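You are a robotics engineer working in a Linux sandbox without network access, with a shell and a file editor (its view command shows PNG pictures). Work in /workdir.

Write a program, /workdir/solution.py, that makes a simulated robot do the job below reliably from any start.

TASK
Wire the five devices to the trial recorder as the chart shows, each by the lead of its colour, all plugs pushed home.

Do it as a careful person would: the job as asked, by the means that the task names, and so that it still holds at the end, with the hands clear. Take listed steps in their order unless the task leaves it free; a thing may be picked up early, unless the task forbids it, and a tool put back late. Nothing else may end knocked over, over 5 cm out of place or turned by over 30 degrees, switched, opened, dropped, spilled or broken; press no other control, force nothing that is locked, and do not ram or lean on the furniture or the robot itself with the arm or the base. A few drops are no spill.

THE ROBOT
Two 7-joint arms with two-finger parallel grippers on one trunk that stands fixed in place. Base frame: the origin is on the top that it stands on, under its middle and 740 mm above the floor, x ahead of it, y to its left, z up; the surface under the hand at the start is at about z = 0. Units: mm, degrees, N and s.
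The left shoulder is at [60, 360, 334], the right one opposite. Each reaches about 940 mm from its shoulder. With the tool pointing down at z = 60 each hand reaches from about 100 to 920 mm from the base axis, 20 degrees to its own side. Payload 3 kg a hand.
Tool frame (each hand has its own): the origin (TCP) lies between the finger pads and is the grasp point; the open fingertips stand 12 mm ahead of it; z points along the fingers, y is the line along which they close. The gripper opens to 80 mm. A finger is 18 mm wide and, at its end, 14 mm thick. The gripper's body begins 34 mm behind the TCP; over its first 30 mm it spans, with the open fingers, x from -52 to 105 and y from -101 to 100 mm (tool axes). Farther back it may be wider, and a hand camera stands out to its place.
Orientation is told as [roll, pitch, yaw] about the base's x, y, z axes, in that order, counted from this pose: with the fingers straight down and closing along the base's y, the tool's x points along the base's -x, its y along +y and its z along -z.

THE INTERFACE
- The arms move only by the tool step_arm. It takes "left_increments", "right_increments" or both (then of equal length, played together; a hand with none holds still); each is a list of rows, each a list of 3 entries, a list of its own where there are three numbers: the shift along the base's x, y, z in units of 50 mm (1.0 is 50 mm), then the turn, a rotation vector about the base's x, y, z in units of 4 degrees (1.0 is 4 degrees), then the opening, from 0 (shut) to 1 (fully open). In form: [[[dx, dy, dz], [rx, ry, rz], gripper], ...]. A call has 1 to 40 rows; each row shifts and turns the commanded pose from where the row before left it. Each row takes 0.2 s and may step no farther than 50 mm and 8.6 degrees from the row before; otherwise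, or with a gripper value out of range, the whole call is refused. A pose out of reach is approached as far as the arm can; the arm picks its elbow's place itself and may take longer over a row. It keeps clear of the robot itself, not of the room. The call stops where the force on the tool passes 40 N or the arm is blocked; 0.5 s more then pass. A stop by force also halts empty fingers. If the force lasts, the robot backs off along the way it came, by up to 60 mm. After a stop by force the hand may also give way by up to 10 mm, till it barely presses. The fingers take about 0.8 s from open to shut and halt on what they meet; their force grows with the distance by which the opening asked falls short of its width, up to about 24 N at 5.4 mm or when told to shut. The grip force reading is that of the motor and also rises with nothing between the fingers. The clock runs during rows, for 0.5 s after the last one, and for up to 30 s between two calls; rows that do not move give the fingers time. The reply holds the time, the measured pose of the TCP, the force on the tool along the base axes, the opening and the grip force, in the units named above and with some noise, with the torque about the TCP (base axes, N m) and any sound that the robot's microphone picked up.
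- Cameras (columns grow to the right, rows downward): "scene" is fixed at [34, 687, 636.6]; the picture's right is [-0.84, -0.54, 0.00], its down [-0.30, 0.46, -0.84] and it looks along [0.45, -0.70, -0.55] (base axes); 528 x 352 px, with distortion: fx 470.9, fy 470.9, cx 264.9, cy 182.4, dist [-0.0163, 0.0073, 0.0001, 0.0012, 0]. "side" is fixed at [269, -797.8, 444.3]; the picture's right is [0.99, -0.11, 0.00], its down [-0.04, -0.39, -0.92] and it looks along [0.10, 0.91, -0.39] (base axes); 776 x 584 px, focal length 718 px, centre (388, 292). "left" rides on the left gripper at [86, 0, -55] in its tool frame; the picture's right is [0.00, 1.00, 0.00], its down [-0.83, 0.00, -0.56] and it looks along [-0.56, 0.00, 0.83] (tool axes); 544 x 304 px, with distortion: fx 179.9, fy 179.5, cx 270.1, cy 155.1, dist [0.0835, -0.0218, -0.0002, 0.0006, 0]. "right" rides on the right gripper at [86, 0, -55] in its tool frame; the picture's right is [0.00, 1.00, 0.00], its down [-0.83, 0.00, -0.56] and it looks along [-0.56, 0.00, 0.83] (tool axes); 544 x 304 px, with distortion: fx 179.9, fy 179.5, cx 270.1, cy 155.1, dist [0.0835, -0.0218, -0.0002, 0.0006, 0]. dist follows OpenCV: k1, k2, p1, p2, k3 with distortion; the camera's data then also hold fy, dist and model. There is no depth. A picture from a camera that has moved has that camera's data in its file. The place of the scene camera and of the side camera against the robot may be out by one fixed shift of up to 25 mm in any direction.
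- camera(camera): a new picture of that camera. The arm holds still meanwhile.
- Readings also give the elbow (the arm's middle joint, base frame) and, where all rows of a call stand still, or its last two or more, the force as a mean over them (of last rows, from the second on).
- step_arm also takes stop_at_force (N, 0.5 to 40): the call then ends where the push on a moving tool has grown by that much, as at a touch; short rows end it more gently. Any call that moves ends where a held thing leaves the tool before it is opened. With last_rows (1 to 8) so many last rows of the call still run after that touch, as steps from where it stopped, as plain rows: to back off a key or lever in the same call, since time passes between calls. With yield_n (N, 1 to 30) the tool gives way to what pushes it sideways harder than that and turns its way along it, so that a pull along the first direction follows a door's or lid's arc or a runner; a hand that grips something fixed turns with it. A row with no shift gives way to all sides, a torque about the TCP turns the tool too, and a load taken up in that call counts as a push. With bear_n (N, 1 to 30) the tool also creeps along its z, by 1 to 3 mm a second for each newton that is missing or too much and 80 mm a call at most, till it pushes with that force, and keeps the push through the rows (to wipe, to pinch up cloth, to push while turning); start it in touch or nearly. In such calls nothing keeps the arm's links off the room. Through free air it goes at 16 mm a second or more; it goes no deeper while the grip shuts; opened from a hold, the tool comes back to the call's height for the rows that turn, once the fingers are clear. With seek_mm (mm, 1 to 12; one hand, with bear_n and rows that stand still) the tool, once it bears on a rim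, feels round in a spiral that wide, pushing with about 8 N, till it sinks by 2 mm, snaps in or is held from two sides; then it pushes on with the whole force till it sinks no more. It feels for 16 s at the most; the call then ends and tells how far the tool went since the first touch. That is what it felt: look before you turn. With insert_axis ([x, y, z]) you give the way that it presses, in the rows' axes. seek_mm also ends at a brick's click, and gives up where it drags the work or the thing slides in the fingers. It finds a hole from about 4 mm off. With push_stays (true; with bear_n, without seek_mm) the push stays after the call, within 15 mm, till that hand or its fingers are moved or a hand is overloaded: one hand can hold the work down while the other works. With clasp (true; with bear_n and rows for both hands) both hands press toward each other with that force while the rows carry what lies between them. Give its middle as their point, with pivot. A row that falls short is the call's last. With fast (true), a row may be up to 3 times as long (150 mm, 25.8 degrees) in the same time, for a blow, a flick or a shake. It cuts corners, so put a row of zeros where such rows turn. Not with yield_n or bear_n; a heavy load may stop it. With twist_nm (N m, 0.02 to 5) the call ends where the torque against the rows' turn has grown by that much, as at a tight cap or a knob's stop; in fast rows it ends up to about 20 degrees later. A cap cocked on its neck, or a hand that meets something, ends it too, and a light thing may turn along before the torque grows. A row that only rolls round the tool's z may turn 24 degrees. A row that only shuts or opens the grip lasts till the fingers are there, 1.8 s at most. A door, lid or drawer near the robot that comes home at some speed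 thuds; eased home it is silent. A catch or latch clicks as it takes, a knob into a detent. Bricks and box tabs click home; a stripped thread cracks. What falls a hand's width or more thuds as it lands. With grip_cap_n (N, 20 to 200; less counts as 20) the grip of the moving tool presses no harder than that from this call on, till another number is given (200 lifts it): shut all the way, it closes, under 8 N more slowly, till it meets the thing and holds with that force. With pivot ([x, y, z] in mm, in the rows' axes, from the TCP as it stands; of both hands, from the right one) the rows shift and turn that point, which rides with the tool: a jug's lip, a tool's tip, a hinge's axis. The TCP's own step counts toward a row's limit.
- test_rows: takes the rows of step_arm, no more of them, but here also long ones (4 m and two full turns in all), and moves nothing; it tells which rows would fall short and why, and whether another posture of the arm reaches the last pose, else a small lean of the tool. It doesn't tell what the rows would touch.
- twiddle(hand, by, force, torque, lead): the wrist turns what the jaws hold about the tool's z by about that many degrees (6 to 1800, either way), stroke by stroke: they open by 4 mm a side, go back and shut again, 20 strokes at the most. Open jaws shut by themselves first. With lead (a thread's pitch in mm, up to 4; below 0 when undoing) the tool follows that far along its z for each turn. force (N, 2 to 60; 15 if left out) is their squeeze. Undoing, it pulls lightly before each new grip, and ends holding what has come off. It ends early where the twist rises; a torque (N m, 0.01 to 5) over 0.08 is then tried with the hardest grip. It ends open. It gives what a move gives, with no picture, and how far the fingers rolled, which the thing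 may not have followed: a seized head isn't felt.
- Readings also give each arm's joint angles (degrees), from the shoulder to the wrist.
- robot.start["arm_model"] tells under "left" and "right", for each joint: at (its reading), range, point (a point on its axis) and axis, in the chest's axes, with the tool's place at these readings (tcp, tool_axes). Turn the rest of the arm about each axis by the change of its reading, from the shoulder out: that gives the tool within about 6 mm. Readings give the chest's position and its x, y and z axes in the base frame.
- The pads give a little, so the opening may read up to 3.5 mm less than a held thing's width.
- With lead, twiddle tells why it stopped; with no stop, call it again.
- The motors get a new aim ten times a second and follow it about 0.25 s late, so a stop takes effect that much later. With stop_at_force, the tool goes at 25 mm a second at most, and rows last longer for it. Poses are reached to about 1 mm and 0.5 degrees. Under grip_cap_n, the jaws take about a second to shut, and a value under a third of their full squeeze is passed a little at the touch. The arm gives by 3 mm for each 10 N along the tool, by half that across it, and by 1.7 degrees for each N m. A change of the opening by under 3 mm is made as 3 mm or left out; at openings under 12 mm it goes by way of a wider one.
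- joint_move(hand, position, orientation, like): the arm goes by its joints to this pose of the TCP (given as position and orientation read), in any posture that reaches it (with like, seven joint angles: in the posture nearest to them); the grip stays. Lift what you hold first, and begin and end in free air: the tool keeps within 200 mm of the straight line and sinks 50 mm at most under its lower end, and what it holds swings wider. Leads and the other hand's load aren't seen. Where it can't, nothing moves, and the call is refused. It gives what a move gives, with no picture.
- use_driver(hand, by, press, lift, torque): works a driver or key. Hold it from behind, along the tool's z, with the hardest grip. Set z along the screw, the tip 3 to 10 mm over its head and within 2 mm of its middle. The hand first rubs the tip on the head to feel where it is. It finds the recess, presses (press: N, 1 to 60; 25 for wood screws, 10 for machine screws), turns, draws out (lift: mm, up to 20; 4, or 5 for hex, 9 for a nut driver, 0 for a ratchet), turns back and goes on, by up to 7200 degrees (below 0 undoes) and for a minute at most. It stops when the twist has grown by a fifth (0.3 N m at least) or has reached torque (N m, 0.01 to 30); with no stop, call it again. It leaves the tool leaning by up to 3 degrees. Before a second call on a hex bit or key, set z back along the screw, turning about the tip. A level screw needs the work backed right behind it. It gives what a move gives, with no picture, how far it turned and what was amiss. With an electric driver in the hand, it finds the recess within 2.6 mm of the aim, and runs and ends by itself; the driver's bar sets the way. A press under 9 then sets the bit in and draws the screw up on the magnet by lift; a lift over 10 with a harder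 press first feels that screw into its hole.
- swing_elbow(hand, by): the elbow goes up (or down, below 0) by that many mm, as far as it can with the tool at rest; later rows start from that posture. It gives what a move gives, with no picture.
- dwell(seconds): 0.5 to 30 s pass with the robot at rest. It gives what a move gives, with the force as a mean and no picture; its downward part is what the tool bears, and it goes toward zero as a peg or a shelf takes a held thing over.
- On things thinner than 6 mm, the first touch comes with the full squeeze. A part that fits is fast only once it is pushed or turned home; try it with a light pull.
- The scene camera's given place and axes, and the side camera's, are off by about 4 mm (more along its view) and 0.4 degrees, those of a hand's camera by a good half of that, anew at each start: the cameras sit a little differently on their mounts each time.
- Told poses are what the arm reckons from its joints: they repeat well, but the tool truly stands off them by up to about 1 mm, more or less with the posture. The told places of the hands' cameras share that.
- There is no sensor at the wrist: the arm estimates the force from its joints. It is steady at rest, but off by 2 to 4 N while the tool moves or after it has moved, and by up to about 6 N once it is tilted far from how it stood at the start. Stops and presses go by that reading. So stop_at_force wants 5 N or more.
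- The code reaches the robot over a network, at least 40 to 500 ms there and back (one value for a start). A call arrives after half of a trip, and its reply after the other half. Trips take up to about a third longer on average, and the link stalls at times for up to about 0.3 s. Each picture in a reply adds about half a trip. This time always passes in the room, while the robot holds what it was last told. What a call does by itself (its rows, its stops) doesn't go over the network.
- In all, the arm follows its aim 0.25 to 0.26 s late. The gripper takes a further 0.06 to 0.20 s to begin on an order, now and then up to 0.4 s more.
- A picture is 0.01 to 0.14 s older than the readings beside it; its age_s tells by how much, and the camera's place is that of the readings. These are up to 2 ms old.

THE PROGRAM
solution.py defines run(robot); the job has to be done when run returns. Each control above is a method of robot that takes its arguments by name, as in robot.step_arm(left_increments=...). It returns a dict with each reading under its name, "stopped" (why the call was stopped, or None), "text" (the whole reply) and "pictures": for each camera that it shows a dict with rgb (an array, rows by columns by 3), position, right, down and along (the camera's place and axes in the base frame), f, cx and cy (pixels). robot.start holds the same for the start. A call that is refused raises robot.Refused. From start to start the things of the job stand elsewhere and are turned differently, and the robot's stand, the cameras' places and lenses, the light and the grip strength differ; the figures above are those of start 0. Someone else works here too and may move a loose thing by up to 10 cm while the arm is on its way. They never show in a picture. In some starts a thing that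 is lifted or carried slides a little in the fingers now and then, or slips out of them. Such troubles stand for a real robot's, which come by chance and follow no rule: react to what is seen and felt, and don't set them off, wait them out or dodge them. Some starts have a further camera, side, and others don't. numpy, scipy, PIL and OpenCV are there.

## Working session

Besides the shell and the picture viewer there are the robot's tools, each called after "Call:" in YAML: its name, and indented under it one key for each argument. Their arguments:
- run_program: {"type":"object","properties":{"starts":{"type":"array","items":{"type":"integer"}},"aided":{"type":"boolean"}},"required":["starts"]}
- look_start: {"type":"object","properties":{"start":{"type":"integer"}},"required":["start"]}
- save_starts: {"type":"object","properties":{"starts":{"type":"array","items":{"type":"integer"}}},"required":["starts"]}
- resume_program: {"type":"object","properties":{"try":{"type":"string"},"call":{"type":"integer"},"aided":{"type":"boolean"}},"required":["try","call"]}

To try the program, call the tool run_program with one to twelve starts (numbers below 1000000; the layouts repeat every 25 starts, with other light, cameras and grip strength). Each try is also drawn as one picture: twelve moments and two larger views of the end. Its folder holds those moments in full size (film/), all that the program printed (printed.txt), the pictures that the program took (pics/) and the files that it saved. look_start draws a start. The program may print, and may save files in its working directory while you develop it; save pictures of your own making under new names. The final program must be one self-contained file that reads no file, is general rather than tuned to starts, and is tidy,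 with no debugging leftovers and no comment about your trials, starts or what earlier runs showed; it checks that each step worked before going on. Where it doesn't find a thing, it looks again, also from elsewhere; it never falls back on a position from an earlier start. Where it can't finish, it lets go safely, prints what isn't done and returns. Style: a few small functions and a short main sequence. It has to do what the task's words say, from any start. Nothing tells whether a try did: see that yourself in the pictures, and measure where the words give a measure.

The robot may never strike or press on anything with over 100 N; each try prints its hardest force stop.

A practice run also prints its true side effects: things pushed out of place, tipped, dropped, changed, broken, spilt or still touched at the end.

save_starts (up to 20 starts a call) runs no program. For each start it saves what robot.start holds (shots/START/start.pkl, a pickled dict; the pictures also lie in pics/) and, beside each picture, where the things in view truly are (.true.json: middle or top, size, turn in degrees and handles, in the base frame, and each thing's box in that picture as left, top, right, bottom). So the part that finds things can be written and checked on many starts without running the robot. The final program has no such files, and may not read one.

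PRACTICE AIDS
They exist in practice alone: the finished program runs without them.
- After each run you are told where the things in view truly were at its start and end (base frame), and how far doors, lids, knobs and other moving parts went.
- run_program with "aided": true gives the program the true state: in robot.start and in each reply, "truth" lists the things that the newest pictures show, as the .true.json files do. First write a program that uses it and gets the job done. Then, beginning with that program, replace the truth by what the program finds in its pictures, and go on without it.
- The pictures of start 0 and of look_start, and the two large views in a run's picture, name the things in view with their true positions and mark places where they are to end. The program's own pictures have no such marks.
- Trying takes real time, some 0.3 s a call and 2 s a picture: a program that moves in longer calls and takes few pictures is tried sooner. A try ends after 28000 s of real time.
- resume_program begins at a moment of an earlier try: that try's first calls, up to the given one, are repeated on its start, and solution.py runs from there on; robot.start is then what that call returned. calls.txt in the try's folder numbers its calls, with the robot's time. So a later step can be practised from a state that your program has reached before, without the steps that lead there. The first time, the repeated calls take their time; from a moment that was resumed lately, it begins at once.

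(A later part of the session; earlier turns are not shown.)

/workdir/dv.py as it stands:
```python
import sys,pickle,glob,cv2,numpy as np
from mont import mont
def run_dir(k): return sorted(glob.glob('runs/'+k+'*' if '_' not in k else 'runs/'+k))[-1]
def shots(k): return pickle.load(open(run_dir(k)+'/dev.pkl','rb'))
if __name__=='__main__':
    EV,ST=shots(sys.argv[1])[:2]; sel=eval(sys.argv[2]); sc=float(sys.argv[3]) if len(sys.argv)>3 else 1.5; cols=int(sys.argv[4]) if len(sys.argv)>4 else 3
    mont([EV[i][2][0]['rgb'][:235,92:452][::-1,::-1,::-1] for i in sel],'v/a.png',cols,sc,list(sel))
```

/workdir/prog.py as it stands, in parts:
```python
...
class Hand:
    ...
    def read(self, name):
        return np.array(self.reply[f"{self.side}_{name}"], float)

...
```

```bash
cd /workdir && cat > lays.py <<'EOF'
import glob,re,sys,numpy as np
for f in sorted(glob.glob('runs/%s/dev.txt'%sys.argv[1])):
    L=open(f).read().split('\n'); out=[]
    for i,l in enumerate(L):
        if l.startswith(' aim') and 'None' not in l: m=l.split(); col=m[3][:3]; p=np.array(eval(m[4])); yaw=m[5][3:]; hold=m[9][4:]; pic=m[1][3:]
        if l.startswith(' LAY'):
            s=np.array(eval(l.split()[1]))[:2]; nx=[x for x in L[i:] if x.startswith('SURVEY')][0]
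            c=[np.array(eval(x[3:])) for x in nx.split() if x.startswith(col+'(')]
            if not c: continue
            r=min(c,key=lambda q:np.linalg.norm(q[:2]-s)); out.append('%s:h%s y%s d(%d,%d) err(%d,%d,y%d)'%(pic,hold,yaw,*(s-p),*(r[:2]-s),r[2]))
    print(f[5:-8][4:],' | '.join(out))
EOF
python lays.py '020_*'; python top.py 4 020_start0:8,11,14,17,20,26,35,41,47,50,71,74,77,80,82,85 020_start4:8,11,19,22,25,33,39,42 020_start6:8,20,27,30,33,36,46,55 2>/dev/null
```

```text
start0 10:h26 y-27 d(-52,41) err(23,-25,y-23) | 13:h16 y-23 d(-24,24) err(20,-22,y-22) | 16:h54 y-22 d(-28,22) err(19,-29,y-25) | 19:h26 y-8 d(-106,-57) err(7,-9,y-19) | 28:h11 y-87 d(-48,-31) err(8,-26,y-68) | 37:h16 y-25 d(-11,28) err(24,-26,y-27) | 40:h16 y-27 d(-33,25) err(22,-28,y-28) | 76:h54 y-28 d(-26,28) err(8,-24,y-26)
start11 10:h16 y-29 d(-14,-46) err(0,1,y-10) | 19:h16 y20 d(-45,5) err(4,4,y11) | 24:h26 y29 d(-29,94) err(4,5,y38) | 27:h16 y20 d(-5,-8) err(-1,0,y6) | 57:h54 y25 d(-49,-34) err(0,0,y0)
start12 10:h21 y34 d(-80,36) err(7,4,y38) | 25:h16 y-29 d(36,41) err(-1,-2,y-5)
start13 10:h16 y33 d(59,-21) err(-1,-4,y18) | 28:h54 y-45 d(-52,-17) err(-2,-25,y-68) | 45:h16 y1 d(19,-26) err(0,-1,y-2)
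start14 10:h16 y31 d(-35,3) err(4,4,y20) | 13:h16 y31 d(-104,-23) err(1,-1,y1) | 22:h16 y22 d(7,-11) err(3,1,y12) | 25:h64 y25 d(-181,-20) err(-10,28,y32) | 47:h54 y-31 d(-44,11) err(-9,-13,y-46)
start15 28:h16 y20 d(-42,1) err(9,5,y7) | 51:h16 y-31 d(-76,22) err(8,-29,y-19)
start16 10:h16 y-12 d(-185,-18) err(21,-46,y-45) | 13:h64 y-25 d(-63,43) err(-1,0,y0) | 25:h54 y-7 d(-54,8) err(11,-13,y-26) | 43:h54 y-12 d(-69,-1) err(2,-25,y-42) | 49:h21 y-8 d(-74,6) err(-3,-2,y-3) | 55:h16 y58 d(-8,-2) err(7,-11,y56)
start17 28:h16 y-33 d(0,-96) err(1,-1,y-27)
start18 10:h16 y-38 d(26,-101) err(-5,-7,y-42) | 25:h54 y-12 d(-54,0) err(3,-7,y-12) | 33:h16 y0 d(-1,18) err(0,2,y2) | 36:h16 y-2 d(20,-12) err(0,1,y-2) | 45:h16 y-30 d(-44,-38) err(4,-2,y-26) | 48:h16 y7 d(35,-44) err(-3,0,y0) | 62:h54 y-24 d(-105,21) err(45,-5,y-10) | 65:h11 y-9 d(31,21) err(1,1,y-2) | 71:h11 y-1 d(-60,-40) err(9,-4,y-24) | 89:h54 y-91 d(-58,16) err(-14,-35,y-79) | 92:h16 y-70 d(-43,-13) err(0,-3,y-39)
start2 10:h16 y15 d(-56,-9) err(6,4,y7) | 13:h16 y-9 d(-87,-32) err(20,-21,y-22) | 34:h16 y-27 d(-89,9) err(38,-45,y-37) | 37:h54 y-16 d(-31,62) err(1,-1,y-1)
start4 10:h64 y-32 d(-27,-75) err(4,-9,y-23) | 21:h16 y20 d(-29,76) err(1,0,y21) | 24:h16 y8 d(69,50) err(-2,5,y7) | 35:h16 y-45 d(-70,-18) err(12,-6,y-38) | 41:h16 y40 d(-164,135) err(212,-190,y6) | 51:h64 y133 d(62,-59) err(-1,7,y101)
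start6 10:h16 y-24 d(7,80) err(0,-2,y1) | 42:h11 y-9 d(-1,-21) err(2,-4,y-12) | 48:h64 y-4 d(-62,-30) err(-1,-4,y-3) | 57:h16 y-146 d(-10,28) err(5,-15,y-138) | 60:h16 y-137 d(-5,18) err(2,-21,y-140) | 63:h54 y-139 d(-10,16) err(-7,1,y-131) | 66:h54 y-129 d(-1,3) err(-17,-32,y-79) | 72:h16 y-129 d(83,8) err(1,0,y-99) | 75:h64 y-98 d(10,16) err(-18,-28,y-73)
```

View /workdir/v/a.png

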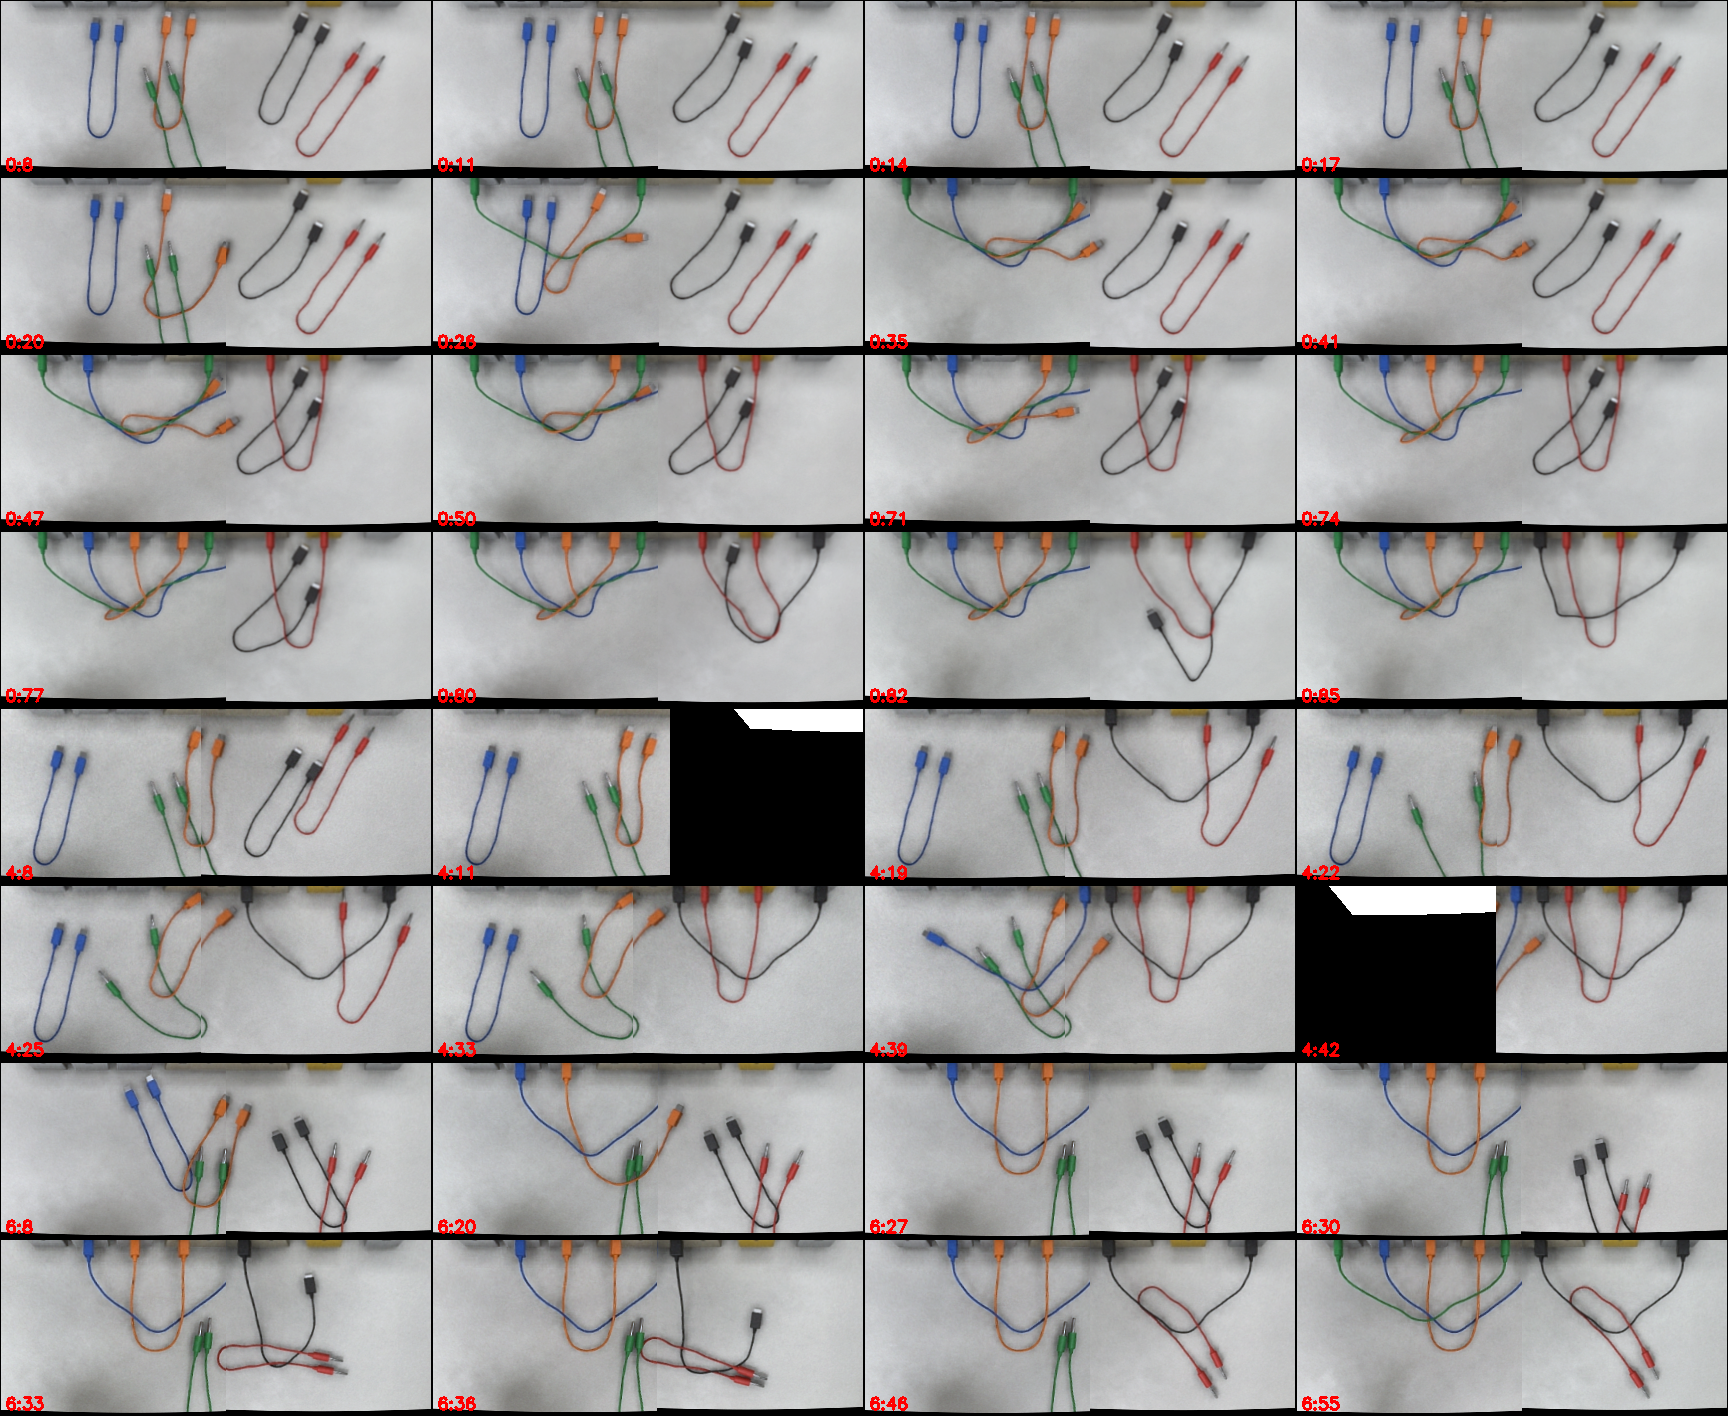

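```bash
cd /workdir && ls && wc -l p1.py p2.py p3.py && cat p1.py
```

```text
base.py
cal1.py
cal2.py
cal3.py
cam.py
course.py
course2.py
dev.py
dv.py
ed.py
exp.py
ins.py
kin.py
lay.py
lays.py
mk.sh
mkres.sh
mont.py
old
old17
p1.py
p2.py
p3.py
pics
prog.py
res.py
rp.py
runs
shots
show.py
sm.py
solution.py
start0
t0.py
t1.py
t2.py
t3.py
t4.py
t5.py
t6.py
t7.py
top.py
v
views.pkl
x.py
  310 p1.py
  407 p2.py
  224 p3.py
  941 total
"""Wires the five devices to the trial recorder, each by the lead of its colour.

Both hand cameras are calibrated on the finger pads and then find the row of sockets.  After
that the program repeats: look over the table, choose the plug that is easiest to take, and
either plug it in or first lay it where it can be taken properly.  Units are mm and degrees.
"""
from collections import namedtuple
from functools import cached_property
from itertools import combinations, permutations, product

import cv2
import numpy as np
from scipy.ndimage import map_coordinates
from scipy.optimize import least_squares
from scipy.spatial import ConvexHull
from scipy.spatial.transform import Rotation
from scipy.special import expit

# ---------------------------------------------------------------- the equipment

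Kind = namedtuple("Kind", "width height tip round hole")
JACK = Kind(15.0, 15.0, 30.0, True, (7.5, 7.5))
SQUARE = Kind(17.0, 14.0, 13.0, False, (13.0, 10.5))
FLAT = Kind(21.0, 12.0, 9.0, False, (15.0, 6.0))
BODY, CORD = 32.0, 4.0      # the length of a plug's body, the thickness of a cord
KIND = {"green": JACK, "blue": SQUARE, "orange": SQUARE, "red": JACK, "black": FLAT}
# A colour's range of hue, and the saturation of a pixel that it half covers.
HUE = {"green": (90, 175, 0.27), "blue": (190, 260, 0.34), "orange": (11, 40, 0.38), "red": (-25, 11, 0.35)}
CHART = {"MIC": "green", "CAM": "blue", "HEAT": "orange", "STOP": "red", "SCREEN": "black"}

# A socket: its place along the row from the recorder's middle, and how far the hand has to
# lean back and how far back it has to hold the plug to stay clear of what stands above.
Socket = namedtuple("Socket", "unit label along lean hold")
SOCKETS = [Socket("device", "MIC", 355, 10, 16), Socket("device", "CAM", 270, 22, 26),
           Socket("device", "HEAT", 185, 16, 26), Socket("recorder", "HEAT", 96, 4, 16),
           Socket("recorder", "MIC", 48, 4, 16), Socket("recorder", "CAM", 0, 4, 16),
           Socket("recorder", "SCREEN", -48, 4, 16), Socket("recorder", "STOP", -96, 4, 16),
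           Socket("device", "STOP", -195, 16, 21), Socket("device", "SCREEN", -310, 10, 16)]
SOCKET_HEIGHT = 34.8
# Cases, lenses, posts, button and monitor, as boxes (low corner, high corner) along the row.
FITTINGS = np.array([[[0, -347, -9], [90, 392, 63]], [[0, 248, 110], [90, 292, 158]],
                     [[14, 160, 0], [90, 380, 202]], [[14, -220, 0], [90, -170, 95]],
                     [[28, -392, 0], [90, -228, 178]], [[115, -330, 0], [330, 330, 350]]], float)

# ---------------------------------------------------------------- the hand

DOWN = np.diag([-1.0, 1.0, -1.0])
UP = np.array([0.0, 0.0, 1.0])
CAMERA_AT = np.array([86.0, 0.0, -55.0])
CAMERA_AXES = np.array([[0, 1, 0], [-0.8272, 0, -0.5619], [-0.5619, 0, 0.8272]])
FINGER_ROW = 196        # the fingers show in the picture from this row on
PAD_OUTLINE = np.array([[6.6, 41, 10.6], [6.6, 50.8, 10.6], [6.6, 50.8, -3.8],
                        [-13.2, 50.8, -3.8], [-13.2, 41, -3.8]])
STILL = (np.zeros(3), np.zeros(3))
SHORT_HOLD = 70        # held by its cord this near, a plug can still be carried
GENTLY = {"stop_at_force": 10}
# Where each hand goes to look over the table: ahead, to its own side, up, and its lean.
OUTLOOKS = [(410, 190, 280, -20), (390, 130, 180, -5), (400, 340, 180, -5)]

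Plug = namedtuple("Plug", "colour at yaw fit view")      # at: the middle of its body
# A grasp is direct if the plug can go into its socket as it is held; else it is only laid elsewhere.
# back: the shift that first draws it out from under other cords.
Grasp = namedtuple("Grasp", "cost hand plug pose skew lean hold width opening back socket direct")


def heading(yaw):
    return np.array([np.cos(np.radians(yaw)), np.sin(np.radians(yaw)), 0.0])


def turned(yaw):
    return np.array([heading(yaw), heading(yaw + 90), UP])


def bearing(direction):
    return np.degrees(np.arctan2(direction[1], direction[0]))


def wrap(angle):
    return (angle + 180) % 360 - 180


def attitude(yaw=0.0, lean=0.0):
    """Tool axes with the camera behind the fingers and the fingers leaning ahead."""
    return Rotation.from_euler("ZY", [yaw, -lean], degrees=True).as_matrix() @ DOWN


class Pose(namedtuple("Pose", "at axes")):
    @property
    def yaw(self):
        return bearing(np.cross(self.axes[:, 1], UP))

    def moved(self, by):
        return Pose(self.at + by, self.axes)


# ---------------------------------------------------------------- seeing

class View:
    """A hand camera's picture together with the place that it was taken from."""

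    def __init__(self, picture, position, axes):
        self.picture, self.rgb, self.at, self.axes = picture, picture["rgb"], position, axes

    @cached_property
    def masks(self):
        return colour_masks(self)

    def project(self, points):
        c = self.picture
        k1, k2, p1, p2, _ = c["dist"]
        q = (np.asarray(points, float) - self.at) @ self.axes.T
        depth = np.maximum(q[..., 2], np.hypot(q[..., 0], q[..., 1]) / 1.75)
        x, y = q[..., 0] / depth, q[..., 1] / depth
        r2 = x * x + y * y
        gain = 1 + k1 * r2 + k2 * r2 * r2
        u = x * gain + 2 * p1 * x * y + p2 * (r2 + 2 * x * x)
        v = y * gain + 2 * p2 * x * y + p1 * (r2 + 2 * y * y)
        return np.stack([c["f"] * u + c["cx"], c["fy"] * v + c["cy"]], -1)

    def sample(self, image, points):
        """The image's values at a sheet of points in space; zero outside the picture."""
        uv = self.project(points).astype(np.float32)
        return cv2.remap(image, uv[..., 0], uv[..., 1], cv2.INTER_LINEAR)

    def cover(self, solids, grow=0):
        """The pixels that these convex solids cover."""
        mask = np.zeros(self.rgb.shape[:2], np.uint8)
        for corners in solids:
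            cv2.fillConvexPoly(mask, cv2.convexHull(self.project(corners).round().astype(np.int32)), 1)
        return cv2.dilate(mask, np.ones((2 * grow + 1,) * 2, np.uint8)) > 0


def sheet(xs, ys, zs):
    """A two-dimensional grid of points; one of the three coordinates is a single number."""
    return np.stack(np.meshgrid(xs, ys, zs, indexing="ij"), -1).squeeze().astype(float)


TABLE = sheet(np.arange(150, 600, 2.0), np.arange(-560, 560, 2.0), 0)


def corners(low, high):
    return np.array(list(product(*zip(low, high))), float)


def camera_offset(pictures):
    """Where the camera truly sits on the hand, from the outline of the open pads."""
    greys = [cv2.GaussianBlur(p["rgb"].max(2).astype(np.float32), (0, 0), 0.8) for p in pictures]
    grey = np.max([g / np.median(g[170:260, 140:400]) for g in greys], 0)
    steps = np.linspace(0.2, 0.8, 7)[:, None]
    points = np.concatenate([a + steps * (b - a) for a, b in zip(PAD_OUTLINE, PAD_OUTLINE[1:])])
    tangents = np.repeat(np.diff(PAD_OUTLINE, axis=0), len(steps), 0)
    points, tangents = np.r_[points, points * [1, -1, 1]], np.r_[tangents, tangents * [-1, 1, -1]]

    def outline(offset):
        view = View(pictures[0], CAMERA_AT + offset, CAMERA_AXES)
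        uv = view.project(points)
        d = view.project(points + 0.01 * tangents) - uv
        return uv, np.c_[d[:, 1], -d[:, 0]] / np.linalg.norm(d, axis=1, keepdims=True)

    def contrast(uv, normal, half):
        outer, inner = (map_coordinates(grey, (uv + s * normal).T[::-1], order=1) for s in (half, -half))
        return (np.minimum(outer, 0.9) - inner).T

    tries = np.array(list(product(range(-6, 7), range(-6, 7), range(-14, 15, 2)))) @ CAMERA_AXES
    offset = max(tries, key=lambda t: contrast(*outline(t), 2.5).sum())
    for reach in (3, 2, 2):
        uv, normal = outline(offset)
        near = uv[:, None] + np.arange(-reach, reach, 0.1)[:, None] * normal[:, None]
        edge = near[np.arange(len(uv)), contrast(near, normal[:, None], 1.0).argmax(1)]
        offset = least_squares(lambda t: ((outline(t)[0] - edge) * normal).sum(1), offset,
                               loss="soft_l1", f_scale=0.3).x
    return offset


def match_hole(view, place, kind):
    """The middle of the socket's hole near this place, and how well its shape matches."""
    step, (width, height) = 0.25, kind.hole
    ys, zs = np.arange(-20, 20, step), np.arange(-16, 16, step)
    patch = view.sample(view.rgb, place + sheet(0, ys, zs)).mean(2).astype(np.float32)
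    a, b = np.meshgrid(*(np.arange(-s / 2 - 3.5, s / 2 + 3.6, step) for s in kind.hole), indexing="ij")
    rim = np.hypot(a, b) - width / 2 if kind.round else np.maximum(abs(a) - width / 2, abs(b) - height / 2)
    match = cv2.matchTemplate(patch, np.tanh(rim).astype(np.float32), cv2.TM_CCOEFF_NORMED)
    i, j = np.unravel_index(match.argmax(), match.shape)
    ray = place + [0, ys[i] - a[0, 0], zs[j] - b[0, 0]] - view.at
    return view.at + ray * (SOCKET_HEIGHT - view.at[2]) / ray[2], match.max()


def find_row(views):
    """The foot of the recorder's middle socket, or None unless the sockets show as expected."""
    along = np.array([[0, s.along, SOCKET_HEIGHT] for s in SOCKETS])
    origins = sheet(np.arange(440, 600, 1.5), np.arange(-250, 250, 1.5), 0)
    places = origins[:, :, None] + along
    total = count = 0
    for view in views:
        grey = np.log(view.rgb.mean(2) + 10).astype(np.float32)
        spots = (cv2.GaussianBlur(grey, (0, 0), 7) - cv2.GaussianBlur(grey, (0, 0), 2)).clip(-1, 0.4)
        ahead = abs(places[..., 1] - view.at[1]) < 130
        total = total + ahead * map_coordinates(spots, view.project(places).T[::-1], order=1).T
        count = count + ahead
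    score = (total / np.maximum(count, 1)).sum(-1)
    origin = origins[np.unravel_index(score.argmax(), score.shape)]
    found = []
    for socket, offset in zip(SOCKETS, along):
        view = min(views, key=lambda v: abs(v.at[1] - origin[1] - offset[1]))
        place, match = match_hole(view, origin + offset, KIND[CHART[socket.label]])
        if match > 0.8:
            found.append(place - offset)
    return np.median(found, 0) if len(found) >= 8 else None


def colour_masks(view):
    """For each lead, how much each pixel has its colour (0 to 1)."""
    rgb = cv2.GaussianBlur(view.rgb.astype(np.float32), (0, 0), 0.6)
    table = rgb[:FINGER_ROW, 130:410].reshape(-1, 3)
    table = table[table.sum(1) >= np.median(table.sum(1))]
    hue, saturation, value = cv2.split(cv2.cvtColor(rgb / np.median(table, 0), cv2.COLOR_RGB2HSV))
    hue = np.where(hue > 300, hue - 360, hue)
    size = int(40 * view.picture["f"] / view.at[2]) | 1
    shade = value / cv2.blur(cv2.morphologyEx(value, cv2.MORPH_CLOSE, np.ones((size, size))), (size, size))
    masks = {colour: np.clip(saturation / half - 0.5, 0, 1) * (hue > low) * (hue <= high)
             for colour, (low, high, half) in HUE.items()}
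    masks["black"] = np.clip((0.64 - shade) / 0.26, 0, 1) * np.clip((0.5 - saturation) / 0.15, 0, 1)
    return {colour: mask.astype(np.float32) for colour, mask in masks.items()}


def rod(start, end, radius):
    return np.array([[x, *(radius * heading(a)[:2])] for x in (start, end) for a in range(0, 360, 30)])


def shape(kind):
    """The corners of a plug's body, of its sleeve, of the first piece of its cord and of its tip."""
    half = np.array([BODY, kind.width, kind.height]) / 2
    body = rod(-half[0], half[0], half[1]) if kind.round else corners(-half, half)
    return body, rod(-26, -16, 3.5), rod(-38, -26, 2), rod(16, 16 + kind.tip, kind.hole[0] / 2 - 1)


SHAPE = {colour: shape(kind) for colour, kind in KIND.items()}


def solids(colour, at, yaw):
    return [at + solid @ turned(yaw) for solid in SHAPE[colour]]


def comparison(view, visible, colour, near):
    """A function that draws a plug about here and gives it with the picture's own pixels."""
    window = view.cover([near + corners([-38, -38, -7], [38, 38, 7])])
    window &= sum(mask for other, mask in view.masks.items() if other not in (colour, "black")) < 0.5
    if window.sum() > 5000:
        window[::2] = window[:, ::2] = False
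    pixels, seen = np.argwhere(window)[:, ::-1], (view.masks[colour] * visible)[window]

    def draw(at, yaw):
        hulls = [ConvexHull(view.project(solid)).equations for solid in solids(colour, at, yaw)[:3]]
        outside = np.min([(edges[:, :2] @ pixels.T + edges[:, 2:]).max(0) for edges in hulls], 0)
        return expit(-outside / 0.6), seen

    return draw


def agreement(drawn, seen):
    return (drawn * np.minimum(drawn, seen)).sum() / ((drawn ** 2).sum() + 5)


def fit_plug(view, visible, colour, near):
    """The lying plug whose outline best explains the coloured patch near this place."""
    draw, height = comparison(view, visible, colour, near), KIND[colour].height / 2

    def residual(q):
        return np.r_[np.subtract(*draw([q[0], q[1], height], q[2])), 0.05 * (q[:2] - near[:2])]

    yaw = min(range(-180, 180, 20), key=lambda a: (residual(np.r_[near[:2], a]) ** 2).sum())
    x, y, yaw = min((least_squares(residual, np.r_[near[:2], yaw + turn], x_scale=[1, 1, 4], ftol=1e-3, max_nfev=12)
                     for turn in (0, 90, 180, 270)), key=lambda result: result.cost).x
    at = np.array([x, y, height])
    return Plug(colour, at, wrap(yaw), agreement(*draw(at, yaw)), view)


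def find_plugs(view, visible, colour):
    """The loose plugs of this colour: patches on the table that are too thick to be cord."""
    level = TABLE + 7 * UP
    thick = cv2.blur(view.sample(view.masks[colour] * visible, level), (7, 7))
    thick[abs(level[..., 1] - view.at[1]) > 1.15 * view.at[2]] = 0
    plugs = []
    while thick.max() > 0.55 and len(plugs) < 4:
        near = level[np.unravel_index((thick + cv2.GaussianBlur(thick, (0, 0), 3)).argmax(), thick.shape)]
        plugs.append(fit_plug(view, visible, colour, near))
        explained = view.sample(view.cover(solids(*plugs[-1][:3]), 2).astype(np.uint8), level) > 0
        thick[explained | (np.linalg.norm(level - near, axis=2) < 12)] = 0
    return [plug for plug in plugs if plug.fit > 0.65]


def trace_cord(plug):
    """The points of the cord behind a plug that show, each with its heading toward the plug and
    its distance from the body's front.  Where other cords hide it, it is taken to run on beneath."""
    masks, turns = plug.view.masks, np.arange(-36, 37, 3)
    own, hiding = (cv2.GaussianBlur(mask, (0, 0), 0.8) for mask in (masks[plug.colour], sum(masks.values())))
    at, yaw, points, misses = plug.at - 28 * heading(plug.yaw), plug.yaw, [], 0
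    for distance in range(54, 230, 10):
        at = np.r_[at[:2], 3.5 if distance < 70 else CORD / 2]
        ahead = at - np.array([heading(yaw + turn) for turn in turns])[:, None] * np.arange(4, 19, 2)[:, None]
        seen, hidden = (plug.view.sample(mask, ahead).mean(1) for mask in (own, hiding))
        best = ((seen + 0.05 * hidden + 0.02) * (1 - (turns / 80) ** 2)).argmax()
        yaw += turns[best]
        at = at - 10 * heading(yaw)
        misses = 0 if seen[best] > 0.05 else misses + (1 if hidden[best] < 0.2 else 0.25)
        if misses > 2:
            break
        if not misses:
            points.append((at, yaw, distance))
    return points
```

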